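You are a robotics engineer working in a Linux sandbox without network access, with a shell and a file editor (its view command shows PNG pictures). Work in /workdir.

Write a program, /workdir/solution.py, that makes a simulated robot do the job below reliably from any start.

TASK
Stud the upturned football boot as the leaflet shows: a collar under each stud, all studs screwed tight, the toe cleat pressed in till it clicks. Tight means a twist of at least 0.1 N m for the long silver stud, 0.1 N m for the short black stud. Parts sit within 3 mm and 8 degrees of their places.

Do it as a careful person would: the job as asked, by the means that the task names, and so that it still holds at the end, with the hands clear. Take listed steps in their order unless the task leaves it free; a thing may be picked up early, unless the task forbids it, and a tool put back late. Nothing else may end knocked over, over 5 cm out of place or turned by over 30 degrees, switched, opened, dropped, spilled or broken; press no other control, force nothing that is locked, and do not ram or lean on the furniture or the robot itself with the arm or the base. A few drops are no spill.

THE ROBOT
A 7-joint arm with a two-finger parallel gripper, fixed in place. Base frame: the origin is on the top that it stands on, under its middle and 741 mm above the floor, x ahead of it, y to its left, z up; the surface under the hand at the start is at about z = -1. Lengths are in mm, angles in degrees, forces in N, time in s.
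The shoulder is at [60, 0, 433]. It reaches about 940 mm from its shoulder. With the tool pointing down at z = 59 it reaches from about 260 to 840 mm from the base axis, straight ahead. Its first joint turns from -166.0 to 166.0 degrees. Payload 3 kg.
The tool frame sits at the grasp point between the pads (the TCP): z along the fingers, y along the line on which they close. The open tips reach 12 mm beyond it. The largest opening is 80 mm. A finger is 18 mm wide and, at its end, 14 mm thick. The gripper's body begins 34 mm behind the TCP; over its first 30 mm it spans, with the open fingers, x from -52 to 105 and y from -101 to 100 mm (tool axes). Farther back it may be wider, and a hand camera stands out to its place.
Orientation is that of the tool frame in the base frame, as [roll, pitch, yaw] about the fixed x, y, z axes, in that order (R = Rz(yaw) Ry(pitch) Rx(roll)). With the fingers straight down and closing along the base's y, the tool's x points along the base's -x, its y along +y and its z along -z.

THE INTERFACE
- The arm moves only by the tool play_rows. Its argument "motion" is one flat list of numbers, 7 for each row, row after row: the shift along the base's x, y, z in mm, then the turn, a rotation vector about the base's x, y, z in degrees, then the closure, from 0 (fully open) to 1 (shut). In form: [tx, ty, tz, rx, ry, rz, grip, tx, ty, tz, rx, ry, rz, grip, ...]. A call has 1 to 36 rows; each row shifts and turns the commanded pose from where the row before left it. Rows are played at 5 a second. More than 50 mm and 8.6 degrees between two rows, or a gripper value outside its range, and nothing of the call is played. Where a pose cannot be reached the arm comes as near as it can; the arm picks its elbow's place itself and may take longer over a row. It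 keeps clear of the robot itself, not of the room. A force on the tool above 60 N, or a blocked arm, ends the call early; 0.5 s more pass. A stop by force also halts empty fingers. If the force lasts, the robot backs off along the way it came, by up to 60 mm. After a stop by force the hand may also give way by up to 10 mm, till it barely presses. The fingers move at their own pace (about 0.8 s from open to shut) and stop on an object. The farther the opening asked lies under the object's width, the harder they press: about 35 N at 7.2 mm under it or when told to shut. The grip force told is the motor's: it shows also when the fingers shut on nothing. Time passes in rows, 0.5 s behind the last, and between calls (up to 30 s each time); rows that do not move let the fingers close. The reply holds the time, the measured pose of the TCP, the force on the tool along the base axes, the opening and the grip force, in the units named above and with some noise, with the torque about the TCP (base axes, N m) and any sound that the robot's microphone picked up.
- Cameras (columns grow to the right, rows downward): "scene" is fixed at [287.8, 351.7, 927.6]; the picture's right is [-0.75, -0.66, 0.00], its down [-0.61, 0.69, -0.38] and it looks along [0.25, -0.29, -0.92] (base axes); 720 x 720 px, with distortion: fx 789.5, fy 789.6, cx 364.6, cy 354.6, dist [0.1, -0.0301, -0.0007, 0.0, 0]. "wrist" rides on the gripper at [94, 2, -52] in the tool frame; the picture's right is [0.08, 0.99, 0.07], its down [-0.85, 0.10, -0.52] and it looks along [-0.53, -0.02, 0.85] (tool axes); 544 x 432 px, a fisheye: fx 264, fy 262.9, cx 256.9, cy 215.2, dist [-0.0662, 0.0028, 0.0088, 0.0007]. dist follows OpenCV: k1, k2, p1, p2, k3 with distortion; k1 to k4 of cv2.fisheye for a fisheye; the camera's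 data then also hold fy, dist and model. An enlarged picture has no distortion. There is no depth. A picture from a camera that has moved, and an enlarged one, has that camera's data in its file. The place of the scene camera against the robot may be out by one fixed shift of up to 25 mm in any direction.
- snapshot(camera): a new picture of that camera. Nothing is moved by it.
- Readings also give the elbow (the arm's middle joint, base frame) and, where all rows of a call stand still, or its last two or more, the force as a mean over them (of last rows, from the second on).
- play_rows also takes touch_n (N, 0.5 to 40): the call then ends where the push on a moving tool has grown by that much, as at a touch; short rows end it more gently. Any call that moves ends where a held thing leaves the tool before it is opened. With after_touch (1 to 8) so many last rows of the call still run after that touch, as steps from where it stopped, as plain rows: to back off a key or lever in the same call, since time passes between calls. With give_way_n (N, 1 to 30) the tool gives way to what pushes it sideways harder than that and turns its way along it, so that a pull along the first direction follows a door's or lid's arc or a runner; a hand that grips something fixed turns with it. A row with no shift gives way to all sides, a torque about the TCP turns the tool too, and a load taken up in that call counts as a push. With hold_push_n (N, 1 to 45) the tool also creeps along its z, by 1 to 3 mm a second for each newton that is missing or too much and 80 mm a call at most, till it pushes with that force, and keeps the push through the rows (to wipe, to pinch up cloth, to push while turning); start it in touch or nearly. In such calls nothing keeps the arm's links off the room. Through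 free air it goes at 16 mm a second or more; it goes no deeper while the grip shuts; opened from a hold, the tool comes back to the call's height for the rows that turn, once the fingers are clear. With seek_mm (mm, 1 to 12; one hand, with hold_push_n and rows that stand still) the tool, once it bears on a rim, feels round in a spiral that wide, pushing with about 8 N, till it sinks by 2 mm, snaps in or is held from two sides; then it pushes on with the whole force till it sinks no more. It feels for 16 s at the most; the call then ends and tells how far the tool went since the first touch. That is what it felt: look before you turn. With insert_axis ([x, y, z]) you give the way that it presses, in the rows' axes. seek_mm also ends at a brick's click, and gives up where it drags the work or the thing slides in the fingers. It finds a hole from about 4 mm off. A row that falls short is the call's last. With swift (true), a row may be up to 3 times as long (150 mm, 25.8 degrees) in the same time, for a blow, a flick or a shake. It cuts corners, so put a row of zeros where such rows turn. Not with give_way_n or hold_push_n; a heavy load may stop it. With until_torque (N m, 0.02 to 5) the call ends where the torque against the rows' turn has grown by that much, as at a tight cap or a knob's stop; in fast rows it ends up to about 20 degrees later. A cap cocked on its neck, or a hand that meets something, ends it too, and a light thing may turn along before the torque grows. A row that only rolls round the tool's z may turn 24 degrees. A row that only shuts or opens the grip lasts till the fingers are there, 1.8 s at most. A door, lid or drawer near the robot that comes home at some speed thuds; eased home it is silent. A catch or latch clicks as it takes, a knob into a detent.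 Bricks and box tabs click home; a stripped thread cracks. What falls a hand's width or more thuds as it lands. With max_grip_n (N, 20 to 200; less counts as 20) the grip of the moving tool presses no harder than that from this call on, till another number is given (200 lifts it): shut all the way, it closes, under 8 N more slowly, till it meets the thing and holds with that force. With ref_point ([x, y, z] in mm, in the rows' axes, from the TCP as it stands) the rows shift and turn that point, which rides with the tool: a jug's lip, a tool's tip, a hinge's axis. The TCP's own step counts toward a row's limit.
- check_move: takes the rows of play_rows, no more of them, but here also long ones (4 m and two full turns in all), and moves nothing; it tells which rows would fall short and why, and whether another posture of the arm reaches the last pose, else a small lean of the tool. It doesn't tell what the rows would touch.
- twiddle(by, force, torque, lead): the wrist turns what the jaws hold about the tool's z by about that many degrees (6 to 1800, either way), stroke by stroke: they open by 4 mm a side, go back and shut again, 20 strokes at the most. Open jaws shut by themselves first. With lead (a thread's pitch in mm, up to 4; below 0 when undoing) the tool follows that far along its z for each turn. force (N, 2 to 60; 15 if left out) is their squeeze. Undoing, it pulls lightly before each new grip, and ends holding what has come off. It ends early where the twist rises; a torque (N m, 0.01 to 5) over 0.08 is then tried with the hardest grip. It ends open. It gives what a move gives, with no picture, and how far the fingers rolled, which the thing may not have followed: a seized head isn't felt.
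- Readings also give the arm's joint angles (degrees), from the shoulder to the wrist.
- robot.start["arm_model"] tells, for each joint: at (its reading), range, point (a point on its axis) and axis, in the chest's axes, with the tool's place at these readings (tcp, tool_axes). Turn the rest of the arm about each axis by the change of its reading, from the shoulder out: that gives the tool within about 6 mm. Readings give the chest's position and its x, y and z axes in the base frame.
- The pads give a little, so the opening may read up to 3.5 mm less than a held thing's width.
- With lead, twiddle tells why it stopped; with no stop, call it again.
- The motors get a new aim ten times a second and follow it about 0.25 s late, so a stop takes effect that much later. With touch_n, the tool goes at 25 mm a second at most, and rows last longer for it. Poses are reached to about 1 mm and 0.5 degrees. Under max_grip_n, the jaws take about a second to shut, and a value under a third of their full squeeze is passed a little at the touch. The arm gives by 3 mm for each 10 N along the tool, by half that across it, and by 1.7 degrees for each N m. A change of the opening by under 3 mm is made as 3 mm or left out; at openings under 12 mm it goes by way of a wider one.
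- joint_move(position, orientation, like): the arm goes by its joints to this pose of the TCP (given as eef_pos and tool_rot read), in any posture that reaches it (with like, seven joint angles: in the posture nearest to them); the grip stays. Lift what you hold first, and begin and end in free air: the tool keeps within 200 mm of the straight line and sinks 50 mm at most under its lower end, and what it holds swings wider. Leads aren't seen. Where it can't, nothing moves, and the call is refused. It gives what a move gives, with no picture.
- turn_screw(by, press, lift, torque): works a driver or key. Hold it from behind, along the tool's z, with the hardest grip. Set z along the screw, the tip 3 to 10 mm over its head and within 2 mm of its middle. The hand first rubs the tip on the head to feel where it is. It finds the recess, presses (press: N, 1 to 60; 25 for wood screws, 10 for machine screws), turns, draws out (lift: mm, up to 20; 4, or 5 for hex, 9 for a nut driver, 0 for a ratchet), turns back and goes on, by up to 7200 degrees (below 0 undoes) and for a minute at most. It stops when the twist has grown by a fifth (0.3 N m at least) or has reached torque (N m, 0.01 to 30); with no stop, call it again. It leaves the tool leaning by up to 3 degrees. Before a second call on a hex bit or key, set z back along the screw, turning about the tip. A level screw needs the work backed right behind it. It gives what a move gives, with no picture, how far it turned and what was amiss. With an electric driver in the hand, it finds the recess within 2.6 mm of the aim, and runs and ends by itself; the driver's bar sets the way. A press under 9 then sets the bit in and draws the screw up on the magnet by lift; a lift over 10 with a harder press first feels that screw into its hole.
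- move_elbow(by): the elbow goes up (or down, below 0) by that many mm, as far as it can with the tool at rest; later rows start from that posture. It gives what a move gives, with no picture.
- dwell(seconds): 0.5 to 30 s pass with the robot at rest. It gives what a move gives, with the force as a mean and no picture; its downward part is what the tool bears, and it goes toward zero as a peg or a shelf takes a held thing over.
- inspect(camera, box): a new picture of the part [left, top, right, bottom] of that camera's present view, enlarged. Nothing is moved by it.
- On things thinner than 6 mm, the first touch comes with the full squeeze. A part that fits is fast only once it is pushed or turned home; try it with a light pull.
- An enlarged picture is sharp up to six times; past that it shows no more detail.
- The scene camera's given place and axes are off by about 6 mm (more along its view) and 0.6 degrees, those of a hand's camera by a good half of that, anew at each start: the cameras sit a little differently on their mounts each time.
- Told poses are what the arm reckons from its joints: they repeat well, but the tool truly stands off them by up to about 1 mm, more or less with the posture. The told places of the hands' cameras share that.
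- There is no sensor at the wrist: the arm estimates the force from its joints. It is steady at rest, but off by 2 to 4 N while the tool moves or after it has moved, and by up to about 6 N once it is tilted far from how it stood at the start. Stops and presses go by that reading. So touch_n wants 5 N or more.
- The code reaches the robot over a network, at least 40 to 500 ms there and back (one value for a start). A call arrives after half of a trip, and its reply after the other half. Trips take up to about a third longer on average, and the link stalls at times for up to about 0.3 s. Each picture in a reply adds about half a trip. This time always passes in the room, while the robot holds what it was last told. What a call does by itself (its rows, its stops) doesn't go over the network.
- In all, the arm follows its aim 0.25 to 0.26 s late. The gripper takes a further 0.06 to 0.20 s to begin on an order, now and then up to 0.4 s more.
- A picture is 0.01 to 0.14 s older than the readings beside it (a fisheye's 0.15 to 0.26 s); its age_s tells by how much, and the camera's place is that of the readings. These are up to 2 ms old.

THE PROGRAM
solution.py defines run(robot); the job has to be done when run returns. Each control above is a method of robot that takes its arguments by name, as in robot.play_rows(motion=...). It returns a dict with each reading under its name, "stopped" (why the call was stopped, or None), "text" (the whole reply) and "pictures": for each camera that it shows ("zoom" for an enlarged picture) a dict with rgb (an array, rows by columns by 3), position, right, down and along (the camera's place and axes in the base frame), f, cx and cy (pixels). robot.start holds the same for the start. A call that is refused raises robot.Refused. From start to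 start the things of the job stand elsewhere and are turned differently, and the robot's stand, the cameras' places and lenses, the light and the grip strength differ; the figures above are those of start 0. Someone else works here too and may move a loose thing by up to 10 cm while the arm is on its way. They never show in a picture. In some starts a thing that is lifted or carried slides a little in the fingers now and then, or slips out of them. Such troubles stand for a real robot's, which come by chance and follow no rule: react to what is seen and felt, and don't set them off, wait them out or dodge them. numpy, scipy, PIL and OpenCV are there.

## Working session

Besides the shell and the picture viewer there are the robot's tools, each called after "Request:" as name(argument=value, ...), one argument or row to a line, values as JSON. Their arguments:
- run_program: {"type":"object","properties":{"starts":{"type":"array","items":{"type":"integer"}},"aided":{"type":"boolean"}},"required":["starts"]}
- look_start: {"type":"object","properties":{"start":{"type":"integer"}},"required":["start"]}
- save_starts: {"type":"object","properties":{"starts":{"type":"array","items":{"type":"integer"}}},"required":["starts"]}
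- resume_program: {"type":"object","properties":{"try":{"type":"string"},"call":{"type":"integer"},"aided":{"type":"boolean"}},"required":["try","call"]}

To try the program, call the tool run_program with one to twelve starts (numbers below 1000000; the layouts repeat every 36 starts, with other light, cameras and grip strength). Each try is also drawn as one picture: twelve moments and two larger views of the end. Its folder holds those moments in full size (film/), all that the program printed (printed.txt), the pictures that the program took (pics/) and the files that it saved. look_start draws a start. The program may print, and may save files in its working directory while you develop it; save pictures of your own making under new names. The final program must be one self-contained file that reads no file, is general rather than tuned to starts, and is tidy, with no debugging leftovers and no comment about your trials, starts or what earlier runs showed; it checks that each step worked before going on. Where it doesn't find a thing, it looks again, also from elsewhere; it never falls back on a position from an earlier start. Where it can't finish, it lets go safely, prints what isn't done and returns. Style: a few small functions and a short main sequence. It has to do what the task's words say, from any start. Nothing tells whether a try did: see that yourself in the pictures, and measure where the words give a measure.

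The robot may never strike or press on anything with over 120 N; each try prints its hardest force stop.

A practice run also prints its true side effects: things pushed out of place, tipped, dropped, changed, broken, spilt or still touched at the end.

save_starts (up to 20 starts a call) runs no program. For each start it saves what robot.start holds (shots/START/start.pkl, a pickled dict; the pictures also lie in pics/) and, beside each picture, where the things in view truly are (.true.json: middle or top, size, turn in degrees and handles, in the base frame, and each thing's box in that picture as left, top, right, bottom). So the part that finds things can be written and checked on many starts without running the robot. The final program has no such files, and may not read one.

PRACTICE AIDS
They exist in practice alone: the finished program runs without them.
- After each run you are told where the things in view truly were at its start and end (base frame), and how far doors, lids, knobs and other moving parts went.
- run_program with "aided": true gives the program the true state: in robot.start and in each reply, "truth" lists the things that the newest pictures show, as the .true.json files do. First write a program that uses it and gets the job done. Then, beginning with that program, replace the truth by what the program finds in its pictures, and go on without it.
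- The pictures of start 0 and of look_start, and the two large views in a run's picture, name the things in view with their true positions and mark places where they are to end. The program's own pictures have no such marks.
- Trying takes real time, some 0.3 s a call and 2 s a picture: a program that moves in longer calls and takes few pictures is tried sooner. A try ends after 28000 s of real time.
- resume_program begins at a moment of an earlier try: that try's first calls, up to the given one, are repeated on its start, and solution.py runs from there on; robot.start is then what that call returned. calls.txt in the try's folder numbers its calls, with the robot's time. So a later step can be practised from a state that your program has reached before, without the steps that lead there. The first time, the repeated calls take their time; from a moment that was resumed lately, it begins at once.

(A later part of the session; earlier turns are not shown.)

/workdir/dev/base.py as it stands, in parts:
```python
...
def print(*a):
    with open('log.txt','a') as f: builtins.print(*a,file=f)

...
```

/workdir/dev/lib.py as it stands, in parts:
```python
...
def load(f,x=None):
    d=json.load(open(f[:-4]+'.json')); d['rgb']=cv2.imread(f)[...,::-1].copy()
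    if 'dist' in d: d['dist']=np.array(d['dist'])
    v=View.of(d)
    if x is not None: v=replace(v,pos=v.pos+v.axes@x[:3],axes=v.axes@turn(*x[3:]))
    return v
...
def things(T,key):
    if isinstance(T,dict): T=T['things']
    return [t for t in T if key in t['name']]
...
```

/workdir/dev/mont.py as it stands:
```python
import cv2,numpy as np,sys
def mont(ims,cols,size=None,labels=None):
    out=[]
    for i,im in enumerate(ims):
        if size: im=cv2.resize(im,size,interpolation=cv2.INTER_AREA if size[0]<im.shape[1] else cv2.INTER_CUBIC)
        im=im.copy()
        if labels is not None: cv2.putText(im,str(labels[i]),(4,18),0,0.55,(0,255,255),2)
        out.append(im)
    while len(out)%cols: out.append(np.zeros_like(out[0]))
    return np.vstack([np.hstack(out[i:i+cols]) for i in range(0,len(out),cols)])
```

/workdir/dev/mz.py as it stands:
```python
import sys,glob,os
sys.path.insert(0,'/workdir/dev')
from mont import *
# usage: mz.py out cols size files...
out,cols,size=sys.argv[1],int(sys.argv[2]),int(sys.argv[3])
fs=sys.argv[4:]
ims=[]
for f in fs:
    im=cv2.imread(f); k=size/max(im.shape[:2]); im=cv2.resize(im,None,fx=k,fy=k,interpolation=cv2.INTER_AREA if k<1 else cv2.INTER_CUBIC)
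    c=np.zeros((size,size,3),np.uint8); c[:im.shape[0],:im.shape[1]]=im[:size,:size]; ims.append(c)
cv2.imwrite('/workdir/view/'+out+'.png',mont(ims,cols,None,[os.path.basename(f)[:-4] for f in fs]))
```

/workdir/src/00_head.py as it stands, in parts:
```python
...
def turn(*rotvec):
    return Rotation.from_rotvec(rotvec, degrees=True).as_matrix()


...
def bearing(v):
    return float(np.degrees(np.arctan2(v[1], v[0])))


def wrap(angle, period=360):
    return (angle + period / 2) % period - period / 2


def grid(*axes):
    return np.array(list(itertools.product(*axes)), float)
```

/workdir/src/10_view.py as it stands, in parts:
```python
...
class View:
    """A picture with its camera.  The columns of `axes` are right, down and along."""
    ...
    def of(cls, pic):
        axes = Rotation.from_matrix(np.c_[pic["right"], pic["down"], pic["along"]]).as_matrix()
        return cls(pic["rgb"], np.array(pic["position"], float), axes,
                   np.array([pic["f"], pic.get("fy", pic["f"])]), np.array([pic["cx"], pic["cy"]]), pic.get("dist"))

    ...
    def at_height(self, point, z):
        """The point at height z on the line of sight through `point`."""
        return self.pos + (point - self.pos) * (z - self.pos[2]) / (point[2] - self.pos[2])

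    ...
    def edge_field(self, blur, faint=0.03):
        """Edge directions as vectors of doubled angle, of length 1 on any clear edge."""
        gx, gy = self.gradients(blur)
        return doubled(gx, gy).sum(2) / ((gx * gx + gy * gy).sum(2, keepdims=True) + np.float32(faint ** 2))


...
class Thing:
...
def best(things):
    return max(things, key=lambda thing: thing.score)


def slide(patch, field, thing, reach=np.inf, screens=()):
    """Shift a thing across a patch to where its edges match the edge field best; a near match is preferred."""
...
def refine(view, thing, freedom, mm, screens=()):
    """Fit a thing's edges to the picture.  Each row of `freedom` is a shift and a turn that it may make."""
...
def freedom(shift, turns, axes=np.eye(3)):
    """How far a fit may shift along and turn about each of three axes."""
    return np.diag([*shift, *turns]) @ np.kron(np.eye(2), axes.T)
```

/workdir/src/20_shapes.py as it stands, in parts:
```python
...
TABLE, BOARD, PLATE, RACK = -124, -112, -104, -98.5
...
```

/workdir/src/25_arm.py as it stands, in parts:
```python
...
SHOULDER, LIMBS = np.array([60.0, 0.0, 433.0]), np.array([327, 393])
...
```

View /workdir/runs/031_start32/film.png

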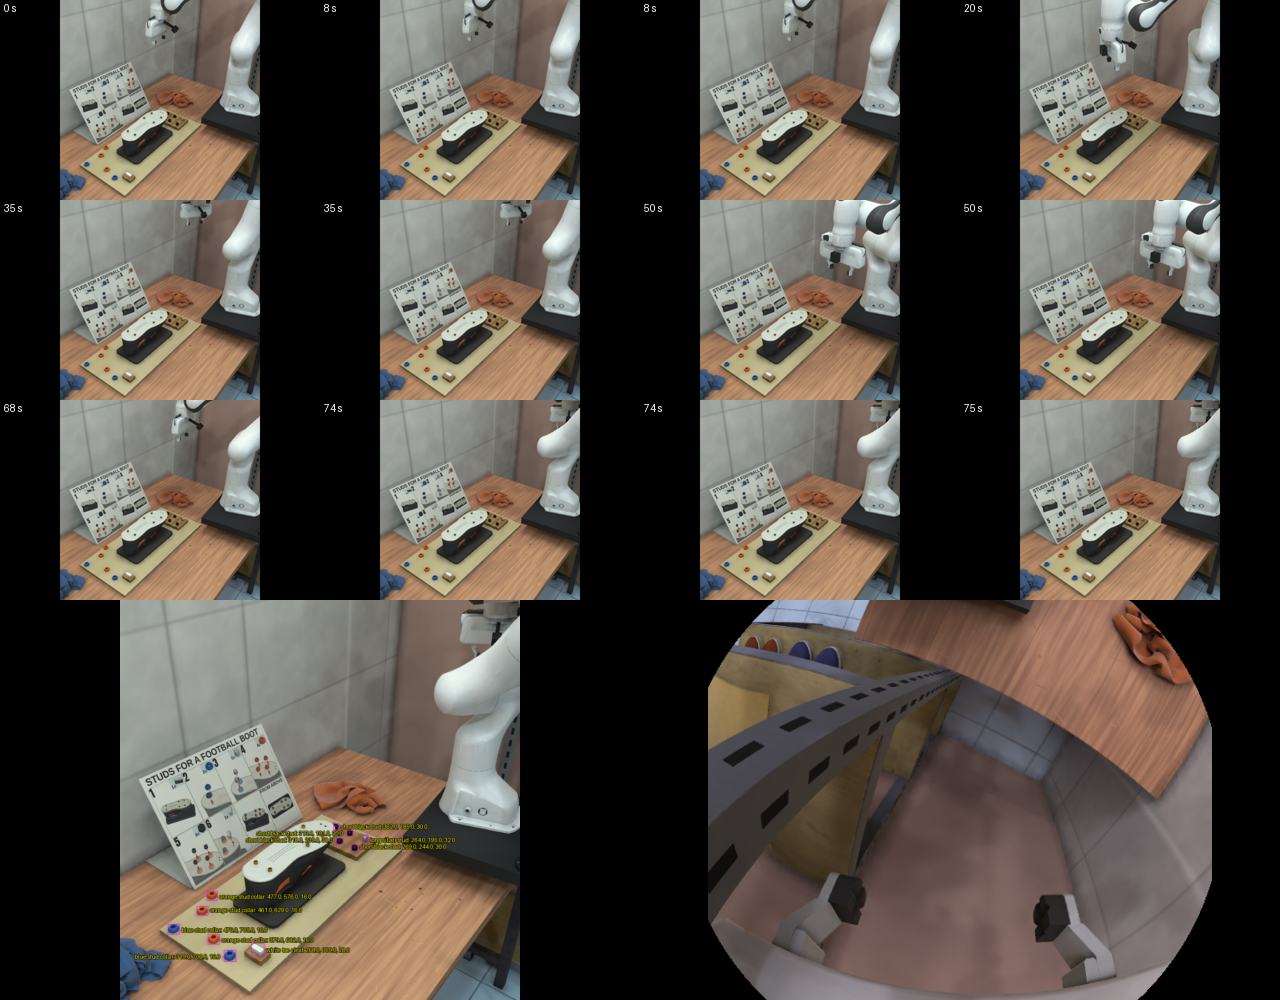

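```bash
cd /workdir && cat src/10_view.py src/20_shapes.py; cat dev/lib.py
```

```text
# ---------------------------------------------------------------- pictures

@dataclass
class View:
    """A picture with its camera.  The columns of `axes` are right, down and along."""
    rgb: np.ndarray
    pos: np.ndarray
    axes: np.ndarray
    focal: np.ndarray
    centre: np.ndarray
    fisheye: np.ndarray = None

    @classmethod
    def of(cls, pic):
        axes = Rotation.from_matrix(np.c_[pic["right"], pic["down"], pic["along"]]).as_matrix()
        return cls(pic["rgb"], np.array(pic["position"], float), axes,
                   np.array([pic["f"], pic.get("fy", pic["f"])]), np.array([pic["cx"], pic["cy"]]), pic.get("dist"))

    def project(self, points):
        q = (points - self.pos) @ self.axes
        if self.fisheye is None:
            return self.centre + self.focal * q[..., :2] / np.maximum(q[..., 2:], 1.0)
        t = np.arctan2(np.hypot(q[..., :1], q[..., 1:2]), q[..., 2:])
        return self.centre + self.focal * unit(q[..., :2]) * t * np.polyval([*self.fisheye[::-1], 1], t * t)

    def at_height(self, point, z):
        """The point at height z on the line of sight through `point`."""
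        return self.pos + (point - self.pos) * (z - self.pos[2]) / (point[2] - self.pos[2])

    def patch(self, middle, half, mm, from_above=False):
        """The view round a point, free of distortion, at `mm` a pixel; NaN where nothing is seen."""
        along = -UP if from_above else unit(middle - self.pos)
        right = np.array([1.0, 0, 0]) if from_above else unit(np.cross(self.axes[:, 1], along))
        axes = np.c_[right, np.cross(along, right), along]
        n = int(half / mm)
        steps = np.arange(-n, n + 1) * mm
        uv = self.project(middle + steps[None, :, None] * axes[:, 0] + steps[:, None, None] * axes[:, 1])
        shrink = np.linalg.norm(uv[n, n + 1] - uv[n, n])
        source = cv2.GaussianBlur(self.rgb.astype(np.float32), (0, 0), float(np.clip(0.35 * shrink, 0.3, 4)))
        rgb = cv2.remap(source, uv.astype(np.float32), None, cv2.INTER_LINEAR, borderValue=[np.nan] * 3)
        q = (middle - self.pos) @ axes
        return View(rgb, self.pos, axes, np.full(2, q[2] / mm), n - q[:2] / mm)

    def gradients(self, blur):
        shade = cv2.GaussianBlur(np.log(self.rgb + 12), (0, 0), blur)
        return [np.nan_to_num(g) for g in np.gradient(shade, axis=(1, 0))]

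    def edge_field(self, blur, faint=0.03):
        """Edge directions as vectors of doubled angle, of length 1 on any clear edge."""
        gx, gy = self.gradients(blur)
        return doubled(gx, gy).sum(2) / ((gx * gx + gy * gy).sum(2, keepdims=True) + np.float32(faint ** 2))


def doubled(x, y):
    return np.stack([x * x - y * y, 2 * x * y], -1)


def sample(image, uv):
    return cv2.remap(image, uv.astype(np.float32), None, cv2.INTER_LINEAR)


# ---------------------------------------------------------------- edge models

def ring(radius, z, sides=32, x=0.0, y=0.0):
    a = np.arange(sides) * 2 * np.pi / sides
    return np.c_[x + radius * np.cos(a), y + radius * np.sin(a), np.full(sides, z)]


def lathe(*profile, **where):
    return np.vstack([ring(radius, z, **where) for radius, z in profile])


def planes_of(corners):
    return np.unique(ConvexHull(corners).equations.round(5), axis=0)


def outside(planes, points):
    """How far points lie outside a convex solid."""
    return (points @ planes[:, :3].T + planes[:, 3]).max(-1)


def hidden_by(planes, points, eye):
    """Which points a convex solid, given by its planes, hides from the eye."""
    rate = (eye - points) @ planes[:, :3].T + 1e-9
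    t = -(points @ planes[:, :3].T + planes[:, 3] + 0.15) / rate
    return np.where(rate < 0, t, 0).max(-1) < np.where(rate > 0, t, 1).min(-1)


class Shape:
    """Edges of convex solids, and flat loops (points, +1 or -1 for the side that they show to)."""

    def __init__(self, solids, loops=(), step=1.0, inner=0.7):
        self.inner = inner
        self.corners = np.vstack([*solids, *(loop for loop, _ in loops)])
        self.radius = np.linalg.norm(self.corners, axis=1).max()
        self.solids, lines = [], []
        for solid in solids:
            hull = ConvexHull(solid)
            self.solids.append(planes_of(solid))
            normals = hull.equations[:, :3]
            for i, k in np.argwhere(hull.neighbors > np.arange(len(normals))[:, None]):
                n, m = normals[i], normals[hull.neighbors[i, k]]
                if n @ m < 0.9999:
                    lines.append((*solid[np.delete(hull.simplices[i], k)], n, m, n @ m < 0.7))
        for loop, side in loops:
            lines += [(a, b, UP * side, UP * side, True) for a, b in zip(loop, np.roll(loop, 1, 0))]
        rows = []
        for a, b, n, m, sharp in lines:
            count = max(1, round(np.linalg.norm(b - a) / step))
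            rows += [(a + (b - a) * (i + 0.5) / count, (b - a) / count, n, m, sharp) for i in range(count)]
        self.points, self.runs, self.left, self.right, self.sharp = map(np.array, zip(*rows))


@dataclass
class Thing:
    kind: str
    p: np.ndarray
    R: np.ndarray
    scale: float
    score: float = 0.0

    def world(self, points):
        return self.p + self.scale * np.asarray(points) @ self.R.T

    def local(self, points):
        return (points - self.p) @ self.R / self.scale

    @property
    def middle(self):
        return self.world([0, 0, 4])

    @property
    def tilt(self):
        return float(np.degrees(np.arccos(np.clip(self.R[2, 2], -1, 1))))

    def edges(self, view, screens=()):
        """Visible edge samples: places, pixels, normals in the picture and weights."""
        shape, eye = SHAPES[self.kind], self.local(view.pos)
        a, b = [((eye - shape.points) * n).sum(1) > 0 for n in (shape.left, shape.right)]
        seen = np.flatnonzero((a ^ b) | (a & shape.sharp))
        for planes in shape.solids:
            seen = seen[~hidden_by(planes, shape.points[seen], eye)]
        for planes in screens:
            seen = seen[~hidden_by(planes, self.world(shape.points[seen]), view.pos)]
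        points = self.world(shape.points[seen])
        uv = view.project(points)
        run = view.project(self.world(shape.points[seen] + shape.runs[seen])) - uv
        sight = unit(shape.points[seen] - eye)
        aside = shape.points[seen] + 40 * sight + [[[0.6]], [[-0.6]]] * unit(np.cross(shape.runs[seen], sight))
        inner = np.all(sum(hidden_by(planes, aside, eye) for planes in shape.solids), axis=0)
        return points, uv, unit(run[:, ::-1] * [1, -1]), np.hypot(*run.T) * np.where(inner, shape.inner, 1.0)


def best(things):
    return max(things, key=lambda thing: thing.score)


def slide(patch, field, thing, reach=np.inf, screens=()):
    """Shift a thing across a patch to where its edges match the edge field best; a near match is preferred."""
    _, uv, normal, weight = thing.edges(patch, screens)
    if len(uv) < 6 or np.ptp(uv, axis=0).max() > len(field) - 3:
        return replace(thing, score=0.0)
    corner = np.floor(uv.min(0))
    u, v = (uv - corner).round().astype(int).T
    template = np.zeros((v.max() + 1, u.max() + 1, 2), np.float32)
    np.add.at(template, (v, u), doubled(*normal.T) * weight[:, None] / weight.sum())
    scores = cv2.matchTemplate(field, template, cv2.TM_CCORR)
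    mm = (thing.p - patch.pos) @ patch.axes[:, 2] / patch.focal[0]
    right, down = ((np.arange(count) - first) * mm for count, first in zip(scores.T.shape, corner))
    _, score, _, (u, v) = cv2.minMaxLoc(scores - 0.1 * (right ** 2 + down[:, None] ** 2) / reach ** 2)
    return replace(thing, p=thing.p + patch.axes @ [right[u], down[v], 0], score=score)


def match(view, guesses, reach, mm, screens=()):
    """Look for a thing within about `reach` of some guesses; gives them shifted, the best first."""
    radius = SHAPES[guesses[0].kind].radius * guesses[0].scale
    perspective = 1 + 0.4 * min(1, radius / np.linalg.norm(guesses[0].p - view.pos))
    patch = view.patch(guesses[0].p, radius * perspective + reach, mm)
    field = patch.edge_field(1.1)
    found = [(slide(patch, field, guess, reach, screens), guess.p[2]) for guess in guesses]
    return sorted((replace(t, p=view.at_height(t.p, z)) for t, z in found), key=lambda t: -t.score)


def refine(view, thing, freedom, mm, screens=()):
    """Fit a thing's edges to the picture.  Each row of `freedom` is a shift and a turn that it may make."""
    patch = view.patch(thing.p, SHAPES[thing.kind].radius * thing.scale * 1.2 + 16 * mm, mm)
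    gx, gy = patch.gradients(0.9)
    offsets = np.arange(-8, 8.1, 0.25)
    start, x = thing, np.zeros(len(freedom))
    for width in (5, 4, 3, 2.5, 2, 2, 2):
        points, uv, normal, weight = thing.edges(patch, screens)
        if len(uv) < 6:
            return replace(thing, score=0.0)
        line = uv[:, None] + offsets[:, None] * normal[:, None]
        across = sample(gx, line) * normal[:, :1, None] + sample(gy, line) * normal[:, 1:, None]
        strength = np.linalg.norm(across, axis=2)
        peaks = (strength == ndimage.maximum_filter1d(strength, 7)) * strength ** 2 / (strength ** 2 + 0.03 ** 2)
        peaks *= np.exp(-0.5 * (offsets / width) ** 2)
        miss = offsets[peaks.argmax(1)]
        trust = weight * mm * peaks.max(1) / (1 + (2.5 * miss / width) ** 2)
        moves = freedom[:, None, :3] + np.cross(np.radians(freedom[:, None, 3:]), points - thing.p)
        slope = ((patch.project(points + 0.01 * moves) - uv) * normal).sum(2) * 100
        x += np.linalg.solve(slope * trust @ slope.T + np.eye(len(x)), slope @ (trust * miss) - x)
        thing = replace(start, p=start.p + x @ freedom[:, :3], R=turn(*x @ freedom[:, 3:]) @ start.R)
    return replace(thing, score=agreement(patch.edge_field(1.4, 0.01), uv, normal, weight))


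def agreement(field, uv, normal, weight):
    """The share of a model's edges that the picture bears out, in the direction where that is least."""
    met = (sample(field, uv[None])[0] * doubled(*normal.T)).sum(1)
    spread = normal.T * weight
    return float(np.linalg.eigvals(np.linalg.solve(spread @ normal + np.eye(2), spread * met @ normal)).real.min())


def freedom(shift, turns, axes=np.eye(3)):
    """How far a fit may shift along and turn about each of three axes."""
    return np.diag([*shift, *turns]) @ np.kron(np.eye(2), axes.T)




# ---------------------------------------------------------------- the things of the job

def stud_shape(*crown, inner):
    return Shape([lathe((8.55, 0), (8.55, 8.4), sides=6), lathe((7.2, 8.4), *crown),
                  lathe((2.4, -SHANK), (2.4, 0), sides=16)], [(ring(*crown[-1]), 1)], inner=inner)


def cleat_shape():
    corner = [(0.6, 0), (1.7, 0.8), (2, 2), (2, CLEAT - 2), (1.7, CLEAT - 0.8), (0.6, CLEAT)]
    body = np.vstack([lathe(*corner, sides=12, x=x, y=y) for x, y in grid((-11, 11), (-4, 4))])
    return Shape([body, *(lathe((1.2, -PIN), (2.1, 2 - PIN), (2.1, 0), sides=16, x=x) for x in (-7, 7))])


# The boot's frame lies in the sole, x toward the toe.  A part's frame lies in the face that it sits on.
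SHANK, PIN, INSERT, COLLAR, CLEAT = 7.0, 8.0, 5.8, 8.1, 11.6
TABLE, BOARD, PLATE, RACK = -124, -112, -104, -98.5
HEEL = [(-90, 20, 0), (-90, -20, 0)]
FOREFOOT = [(26, 29.3, 0), (76, 26.7, 0), (26, -26.7, 0), (76, -29.3, 0)]
TOE, WAIST = (112.2, -4, 0), (-30, -8, 0)
LEDGES = [(-32, -15, 0), (104, -4, 0)]
SOLE = np.array([(x, y, 0) for x, y in [
    (-133, 0), (-130, 14), (-122, 27), (-111, 35), (-100, 37.5), (-15, 41), (25, 47.3), (50, 49), (75, 47),
    (100, 37.4), (120, 21.7), (130, 8), (133.5, -7), (130, -22), (120, -33), (100, -45), (80, -50.5), (62, -51.6),
    (40, -49.8), (20, -44.7), (-6, -37), (-20, -34.7), (-75, -39), (-100, -39.3), (-112, -36), (-122, -28),
    (-130, -16)]])
TRAYS = [grid((-280, 280), (-130, 130), (TABLE, BOARD)), grid((163, 253), (-68, 68), (BOARD, RACK)),
         grid((-225, -195), (-107, -63), (BOARD, RACK))]
SLOTS = np.r_[grid((185, 231), (-46, 0, 46), [RACK]), [(-210, -85, RACK)]]
SHAPES = {
    "board": Shape(TRAYS, step=4),
    "leaflet": Shape([], [(np.array([(-210, 0, 2), (210, 0, 2), (210, 72, 126), (-210, 72, 126)]), 1)], step=4),
    "boot": Shape([lathe((4.5, 0), (4.5, INSERT), sides=10, x=x, y=y) for x, y, _ in HEEL + FOREFOOT],
                  [(SOLE, 1)] + [(ring(2.5, 0, 8, TOE[0], TOE[1] + y), 1) for y in (-7, 7)], step=2.5),
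    "insert": Shape([lathe((4.5, 0), (4.5, INSERT))], [(ring(2.6, INSERT - 0.5), 1)]),
    "holes": Shape([], [(ring(2.5, 0, x=x), 1) for x in (-7, 7)]),
    "blue collar": Shape([lathe((11.3, 0), (11.3, 3.8), (8.9, COLLAR))], [(ring(5.1, COLLAR), 1), (ring(5.1, 0), -1)]),
    "silver stud": stud_shape((6.2, 13), (4.1, 16.1), inner=0.8),
    "black stud": stud_shape((5.7, 10.5), (4, 11.9), inner=0.25),
    "cleat": cleat_shape(),
}
SHAPES["orange collar"] = SHAPES["blue collar"]
STEPS = [(kind, site) for kind, sites in [("blue collar", HEEL), ("silver stud", HEEL), ("orange collar", FOREFOOT),
                                          ("black stud", FOREFOOT), ("cleat", [TOE])] for site in sites]


def seat(boot, kind, site):
    """A thing in its place on the boot."""
    return Thing(kind, boot.world(site + COLLAR * ("stud" in kind) * UP), turn(0, 0, 90) @ boot.R, boot.scale)


def landmarks(boot):
    return [seat(boot, "insert", site) for site in HEEL + FOREFOOT] + [seat(boot, "holes", TOE)]
import sys,glob,json,pickle,os
sys.path.insert(0,'/workdir/dev')
from mont import mont
import types
M=types.ModuleType('sol'); sys.modules['sol']=M
exec(compile(''.join(open(f).read() for f in sorted(glob.glob('/workdir/src/*.py'))),'sol','exec'),M.__dict__)
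globals().update({k:v for k,v in M.__dict__.items() if not k.startswith('__')})
np.set_printoptions(precision=2,suppress=True,linewidth=170)
def load(f,x=None):
    d=json.load(open(f[:-4]+'.json')); d['rgb']=cv2.imread(f)[...,::-1].copy()
    if 'dist' in d: d['dist']=np.array(d['dist'])
    v=View.of(d)
    if x is not None: v=replace(v,pos=v.pos+v.axes@x[:3],axes=v.axes@turn(*x[3:]))
    return v
def draw(view,things,half=20,px=400,screens=(),gain=1.0,mid=None,above=False):
    p=view.patch(things[0].p if mid is None else mid,half,2*half/px,above); im=(255*(np.nan_to_num(p.rgb)/255)**(1/gain)).astype('u1')[:px,:px,::-1].copy()
    for t in things:
        for u in t.edges(p,screens)[1]: cv2.circle(im,tuple((u*4).round().astype(int)),3,(0,255,0),-1,cv2.LINE_AA,2)
    return cv2.resize(im,(px,px))
def things(T,key):
    if isinstance(T,dict): T=T['things']
    return [t for t in T if key in t['name']]
def unplain(o):
    if isinstance(o,dict) and 'focal' in o: return View(o['rgb'] if o['rgb'].ndim==3 else cv2.imdecode(o['rgb'],1),o['pos'],o['axes'],o['focal'],o['centre'],o.get('fisheye',o.get('dist')))
    if isinstance(o,dict) and 'kind' in o and 'R' in o: return Thing(**o)
    if isinstance(o,list): return [unplain(x) for x in o]
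    if isinstance(o,dict): return {k:unplain(x) for k,x in o.items()}
    return o
def kept(f): return unplain(pickle.load(open(f,'rb')))
h=open('/workdir/dev/hook.py').read(); exec(h[h.index('def _fmt'):h.index('def note')])
def note(*a): print(*map(_fmt,a))
M.note=note
def plane(v,T,xs,ys,k,g=10):
    X,Y=np.meshgrid(np.arange(*xs,1/k),np.arange(ys[1],ys[0],-1/k))
    im=sample(v.rgb,v.project(T.world(np.stack([X,Y,0*X],-1))))[...,::-1].copy()
    for a in range(*xs,g): im[::3,int((a-xs[0])*k)]=(0,200,0) if a%50 else (0,0,255)
    for a in range(ys[0]+g,ys[1],g): im[int((ys[1]-a)*k),::3]=(0,200,0) if a%50 else (0,0,255)
    return im
class Rb:
    n=0
    def check_move(s,**k): s.n+=1; return {}
def world_of(f):
    D=kept(f); st=int(f.split('start')[1].split('/')[0]); r=Rb(); r.start=pickle.load(open(f'/workdir/shots/{st%36}/start.pkl','rb')); arm=Arm(r); arm.mount=D.pop('mount')
    b=Bench(**{k:v for k,v in D.items() if k in Bench.__dataclass_fields__})
    if not isinstance(b.home,Thing): b.home=replace(b.boot,p=b.home)
    return arm,b
def why(arm,bench,p,n=6):
    ob=bench.obstacles(p.middle); rows=[]
    for (hd,c),pi in itertools.product(grasp_headings(p,bench),range(-25,56,5)):
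        h,sl=hand_on(p,tool_axes(hd,pi))
        if in_reach(h):
            f=finger_room(h,width(p,h)+PLAY,ob); b=body_room(arm,h,ob)
            rows.append((min(f+4,b),round(wrap(hd-bearing(bench.boot.R[:,0]))),pi,round(f,1),round(b,1),round(sl,1),int(np.argmin([outside(o,h.world(arm.skin)).min() for o in ob]))))
    return [r[1:] for r in sorted(rows)[::-1][:n]]
```

```bash
cd /workdir && python3 dev/mz.py a 3 440 runs/031_start32/pics/000_scene.png runs/031_start32/pics/001_wrist.png runs/031_start32/pics/005_wrist.png runs/031_start32/pics/009_wrist.png runs/031_start32/pics/013_wrist.png runs/031_start32/pics/018_wrist.png; ls shots | tr '\n' ' '
```

```text
0 1 10 11 12 13 14 15 16 17 18 19 2 20 21 22 23 24 25 26 27 28 29 3 30 31 32 33 34 35 36 39 4 43 5 53 56 58 6 69 7 79 8 9 
```

View /workdir/view/a.png

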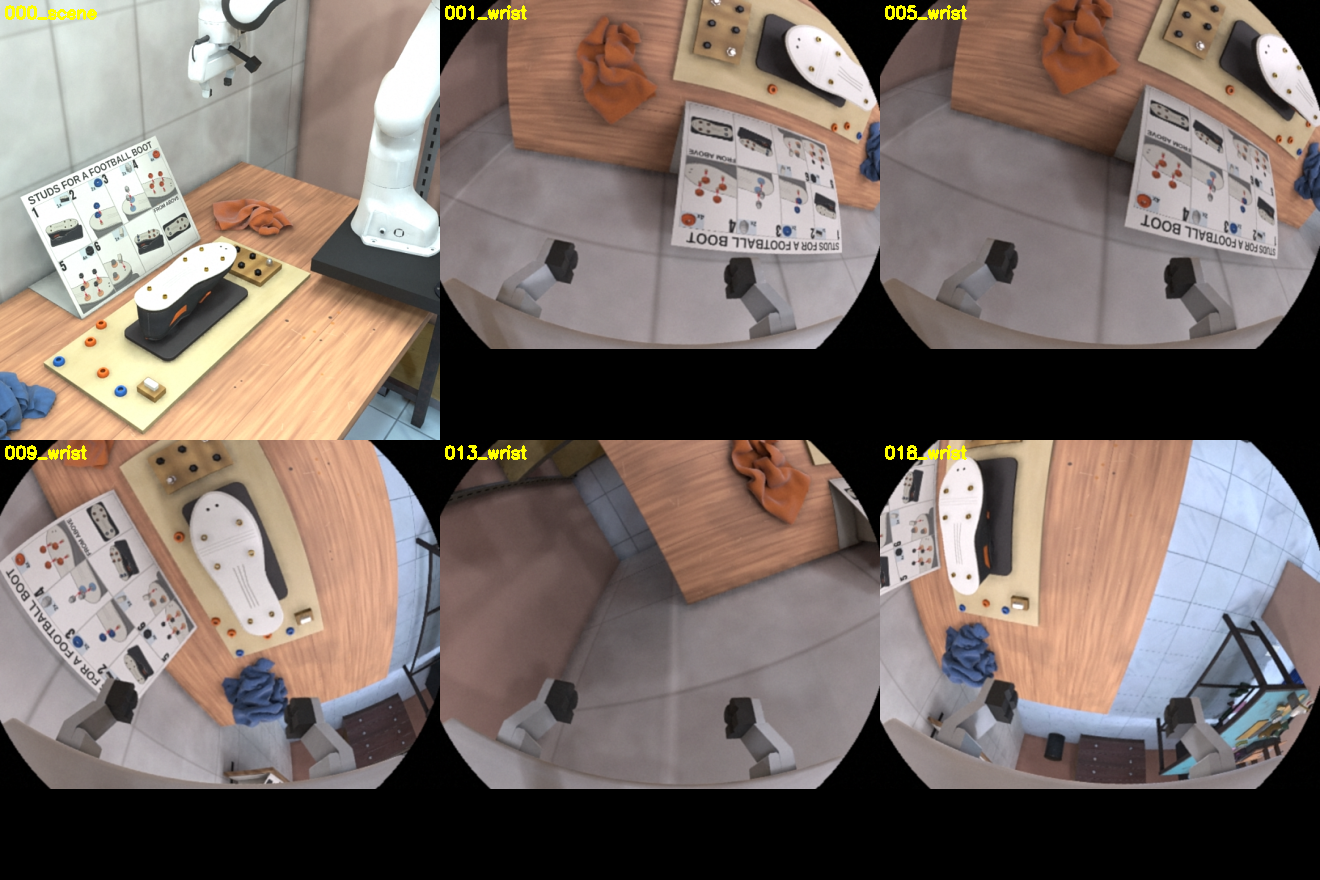

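```bash
cd /workdir && cat > dev/t_spot.py <<'E'
from lib import *
from multiprocessing import Pool
def spot(view,middle,half=560):
    middle=np.r_[middle[:2],-TABLE]
    patch = view.patch(middle, half, 3, from_above=True)
    field = patch.edge_field(1.2, 0.1)
    boot = best(slide(patch, field, Thing("boot", middle, turn(0, 0, yaw), scale))
                for yaw, scale in grid(range(0, 360, 4), (0.91, 0.96, 1.01, 1.06, 1.11)))
    return best(refine(view, replace(boot, p=view.at_height(boot.p, -TABLE * scale), scale=scale),
                       freedom([5, 5, 0], [0, 0, 3]), 1.2) for scale in np.arange(0.88, 1.13, 0.015))
def one(s):
    S=pickle.load(open(f'/workdir/shots/{s}/start.pkl','rb'))
    f=glob.glob(f'/workdir/shots/{s}/pics/*scene.true.json')[0]
    T=json.load(open(f)); b=things(T,'boot')[0]
    tp=np.array(b.get('middle',b.get('top')))
    w=View.of(S['pictures']['wrist']); P=S['pictures']['scene']
    K=np.array([[P['f'],0,P['cx']],[0,P.get('fy',P['f']),P['cy']],[0,0,1]])
    sc=View.of(dict(P,dist=None,rgb=cv2.undistort(P['rgb'],K,np.array(P.get('dist',[0]*5),float))))
    a=spot(w,w.pos); c=spot(sc,sc.at_height(sc.pos+sc.axes[:,2],124))
    return f"{s} true {tp[:2]} cam {w.pos.round()} wrist {a.score:.2f} err {np.hypot(*(a.p-tp)[:2]):.0f} scene {P.get('model')} {sc.pos.round()} {c.score:.2f} err {np.hypot(*(c.p-tp)[:2]):.0f} dyaw {wrap(bearing(a.R[:,0])-bearing(c.R[:,0])):.0f}"
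with Pool(2) as p:
    for r in p.imap(one,sorted(map(int,os.listdir('/workdir/shots')))): print(r,flush=True)
E
cd dev && OMP_NUM_THREADS=1 timeout 570 python3 t_spot.py
```

```text
multiprocessing.pool.RemoteTraceback: 
"""
Traceback (most recent call last):
  File "/workdir/dev/t_spot.py", line 20, in one
    return f"{s} true {tp[:2]} cam {w.pos.round()} wrist {a.score:.2f} err {np.hypot(*(a.p-tp)[:2]):.0f} scene {P.get('model')} {sc.pos.round()} {c.score:.2f} err {np.hypot(*(c.p-tp)[:2]):.0f} dyaw {wrap(bearing(a.R[:,0])-bearing(c.R[:,0])):.0f}"
                       ~~^^^^
IndexError: too many indices for array: array is 0-dimensional, but 1 were indexed
"""

The above exception was the direct cause of the following exception:

Traceback (most recent call last):
  File "/workdir/dev/t_spot.py", line 22, in <module>
    for r in p.imap(one,sorted(map(int,os.listdir('/workdir/shots')))): print(r,flush=True)
             ~~~~~~^^^^^^^^^^^^^^^^^^^^^^^^^^^^^^^^^^^^^^^^^^^^^^^^^^^
IndexError: too many indices for array: array is 0-dimensional, but 1 were indexed
```

```bash
cd /workdir && python3 -c "
import json,glob
T=json.load(open(glob.glob('shots/32/pics/*scene.true.json')[0]))
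T=T['things'] if isinstance(T,dict) else T
print([t for t in T if 'boot' in t['name']]); print([t['name'] for t in T])"
```

```text
[]
['blue stud collar', 'blue stud collar', 'orange stud collar', 'orange stud collar', 'orange stud collar', 'orange stud collar', 'long silver stud', 'long silver stud', 'short black stud', 'short black stud', 'short black stud', 'short black stud', 'white toe cleat', 'orange buffing cloth', 'studding leaflet']
```

```bash
cd /workdir/dev && python3 - <<'E'
s=open('t_spot.py').read()
s=s.replace("    T=json.load(open(f)); b=things(T,'boot')[0]\n    tp=np.array(b.get('middle',b.get('top')))\n","")
a=s.index('    return f"{s} true'); b=s.index('with Pool')
s=s[:a]+'''    return f"{s} cam {w.pos.round()} wrist {a.score:.2f} {a.p[:2].round()} scene {c.score:.2f} {c.p[:2].round()} d {np.hypot(*(c.p-a.p)[:2]):.0f} dyaw {wrap(bearing(a.R[:,0])-bearing(c.R[:,0])):.0f} az {bearing(c.p-SHOULDER):.0f} {P.get('model')}"\n'''+s[b:]
open('t_spot.py','w').write(s)
E
OMP_NUM_THREADS=1 timeout 570 python3 t_spot.py
```

```text
0 cam [317. -30. 435.] wrist 0.88 [502. 101.] scene 0.92 [492. 111.] d 14 dyaw 0 az 14 radial
1 cam [ 54. 450. 382.] wrist 0.20 [449. 336.] scene 0.92 [557. 253.] d 136 dyaw -175 az 27 radial
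2 cam [387. 285. 420.] wrist 0.86 [517. 104.] scene 0.83 [522. 130.] d 27 dyaw -1 az 16 radial
3 cam [361. 152. 353.] wrist 0.82 [542. 246.] scene 0.82 [582. 238.] d 41 dyaw -0 az 24 radial
4 cam [166. 487. 451.] wrist 0.87 [330. 368.] scene 0.87 [323. 364.] d 8 dyaw 1 az 54 radial
5 cam [328. 254. 399.] wrist 0.85 [480. 189.] scene 0.87 [491. 180.] d 15 dyaw -0 az 23 radial
6 cam [391.  60. 461.] wrist 0.88 [507. 285.] scene 0.90 [529. 277.] d 23 dyaw 0 az 31 radial
7 cam [-70. 530. 424.] wrist 0.61 [266. 291.] scene 0.94 [265. 283.] d 8 dyaw 1 az 54 radial
8 cam [ 333. -231.  423.] wrist 0.80 [490.  61.] scene 0.66 [489. 101.] d 40 dyaw 0 az 13 radial
9 cam [182. 352. 424.] wrist 0.77 [516. 269.] scene 0.86 [533. 249.] d 26 dyaw -0 az 28 radial
10 cam [ 384. -120.  410.] wrist 0.78 [492. 135.] scene 0.89 [471. 134.] d 21 dyaw 0 az 18 radial
11 cam [326. 294. 438.] wrist 0.88 [449. 240.] scene 0.88 [437. 238.] d 13 dyaw -0 az 32 radial
12 cam [401. -14. 442.] wrist 0.88 [ 490. -111.] scene 0.88 [ 486. -114.] d 5 dyaw -0 az -15 radial
13 cam [ 348. -202.  400.] wrist 0.78 [512. 105.] scene 0.93 [501. 115.] d 15 dyaw -1 az 15 radial
14 cam [382. -20. 370.] wrist 0.61 [457. 317.] scene 0.87 [474. 309.] d 19 dyaw -0 az 37 radial
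15 cam [ 399. -228.  351.] wrist 0.78 [537.  69.] scene 0.93 [536.  74.] d 5 dyaw -1 az 9 radial
16 cam [147. 398. 398.] wrist 0.55 [538. 235.] scene 0.79 [562. 212.] d 33 dyaw -0 az 23 radial
17 cam [361.  85. 353.] wrist 0.29 [817. 312.] scene 0.88 [ 437. -214.] d 649 dyaw -156 az -30 radial
18 cam [420. -26. 432.] wrist 0.79 [ 484. -302.] scene 0.83 [ 503. -303.] d 19 dyaw -2 az -34 radial
19 cam [391.  38. 387.] wrist 0.73 [ 407. -244.] scene 0.91 [ 411. -249.] d 6 dyaw -0 az -35 radial
20 cam [400. 230. 372.] wrist 0.15 [861. 482.] scene 0.94 [286. 365.] d 587 dyaw 122 az 58 radial
21 cam [370. 192. 419.] wrist 0.87 [455. 156.] scene 0.83 [461. 169.] d 15 dyaw 1 az 23 radial
22 cam [ 61. 356. 403.] wrist 0.04 [485. 419.] scene 0.87 [583. 316.] d 142 dyaw -3 az 31 radial
23 cam [376. 258. 424.] wrist 0.91 [468. 263.] scene 0.87 [468. 272.] d 9 dyaw -0 az 34 radial
24 cam [328. 150. 390.] wrist 0.88 [537. 115.] scene 0.88 [546. 121.] d 11 dyaw 1 az 14 radial
25 cam [381. 126. 378.] wrist 0.75 [ 504. -173.] scene 0.89 [ 506. -162.] d 11 dyaw 2 az -20 radial
26 cam [369. 172. 451.] wrist 0.91 [511. 258.] scene 0.89 [537. 244.] d 30 dyaw 0 az 27 radial
27 cam [235. 408. 356.] wrist 0.15 [348. 866.] scene 0.87 [495.  85.] d 795 dyaw -178 az 11 radial
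28 cam [207. 442. 420.] wrist 0.80 [517. 272.] scene 0.87 [532. 260.] d 19 dyaw -1 az 29 radial
29 cam [ 305. -185.  360.] wrist 0.65 [ 368. -307.] scene 0.85 [ 377. -305.] d 10 dyaw -1 az -44 radial
30 cam [149. 398. 368.] wrist 0.87 [283. 417.] scene 0.81 [256. 438.] d 34 dyaw -0 az 66 radial
31 cam [ 339. -227.  352.] wrist 0.89 [ 451. -188.] scene 0.85 [ 471. -167.] d 29 dyaw -0 az -22 radial
32 cam [372. 117. 470.] wrist 0.66 [337. 444.] scene 0.79 [314. 469.] d 35 dyaw 0 az 62 radial
33 cam [215. 281. 404.] wrist 0.80 [521. 285.] scene 0.89 [539. 283.] d 18 dyaw -1 az 31 radial
34 cam [360.  36. 400.] wrist 0.85 [545. 122.] scene 0.92 [536. 130.] d 13 dyaw 0 az 15 radial
35 cam [404. -75. 385.] wrist 0.84 [ 485. -305.] scene 0.95 [ 495. -303.] d 10 dyaw -0 az -35 radial
36 cam [380. 131. 443.] wrist 0.92 [503. 102.] scene 0.66 [516. 136.] d 37 dyaw -1 az 17 radial
39 cam [ 92. 501. 430.] wrist 0.21 [428. 317.] scene 0.79 [581. 236.] d 174 dyaw -170 az 24 radial
43 cam [337. 148. 442.] wrist 0.16 [367. 568.] scene 0.88 [266. 299.] d 288 dyaw -33 az 55 radial
53 cam [ 228. -410.  348.] wrist 0.74 [ 411. -217.] scene 0.90 [ 432. -205.] d 24 dyaw -0 az -29 radial
56 cam [-96. 391. 365.] wrist 0.57 [273. 362.] scene 0.89 [274. 357.] d 5 dyaw 1 az 59 radial
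58 cam [374. 314. 366.] wrist 0.79 [565. 329.] scene 0.83 [564. 312.] d 17 dyaw -0 az 32 radial
69 cam [248. 391. 391.] wrist 0.74 [523. 295.] scene 0.85 [560. 290.] d 38 dyaw 0 az 30 radial
79 cam [327. 243. 409.] wrist 0.54 [279. 281.] scene 0.88 [262. 299.] d 25 dyaw 0 az 56 radial
```

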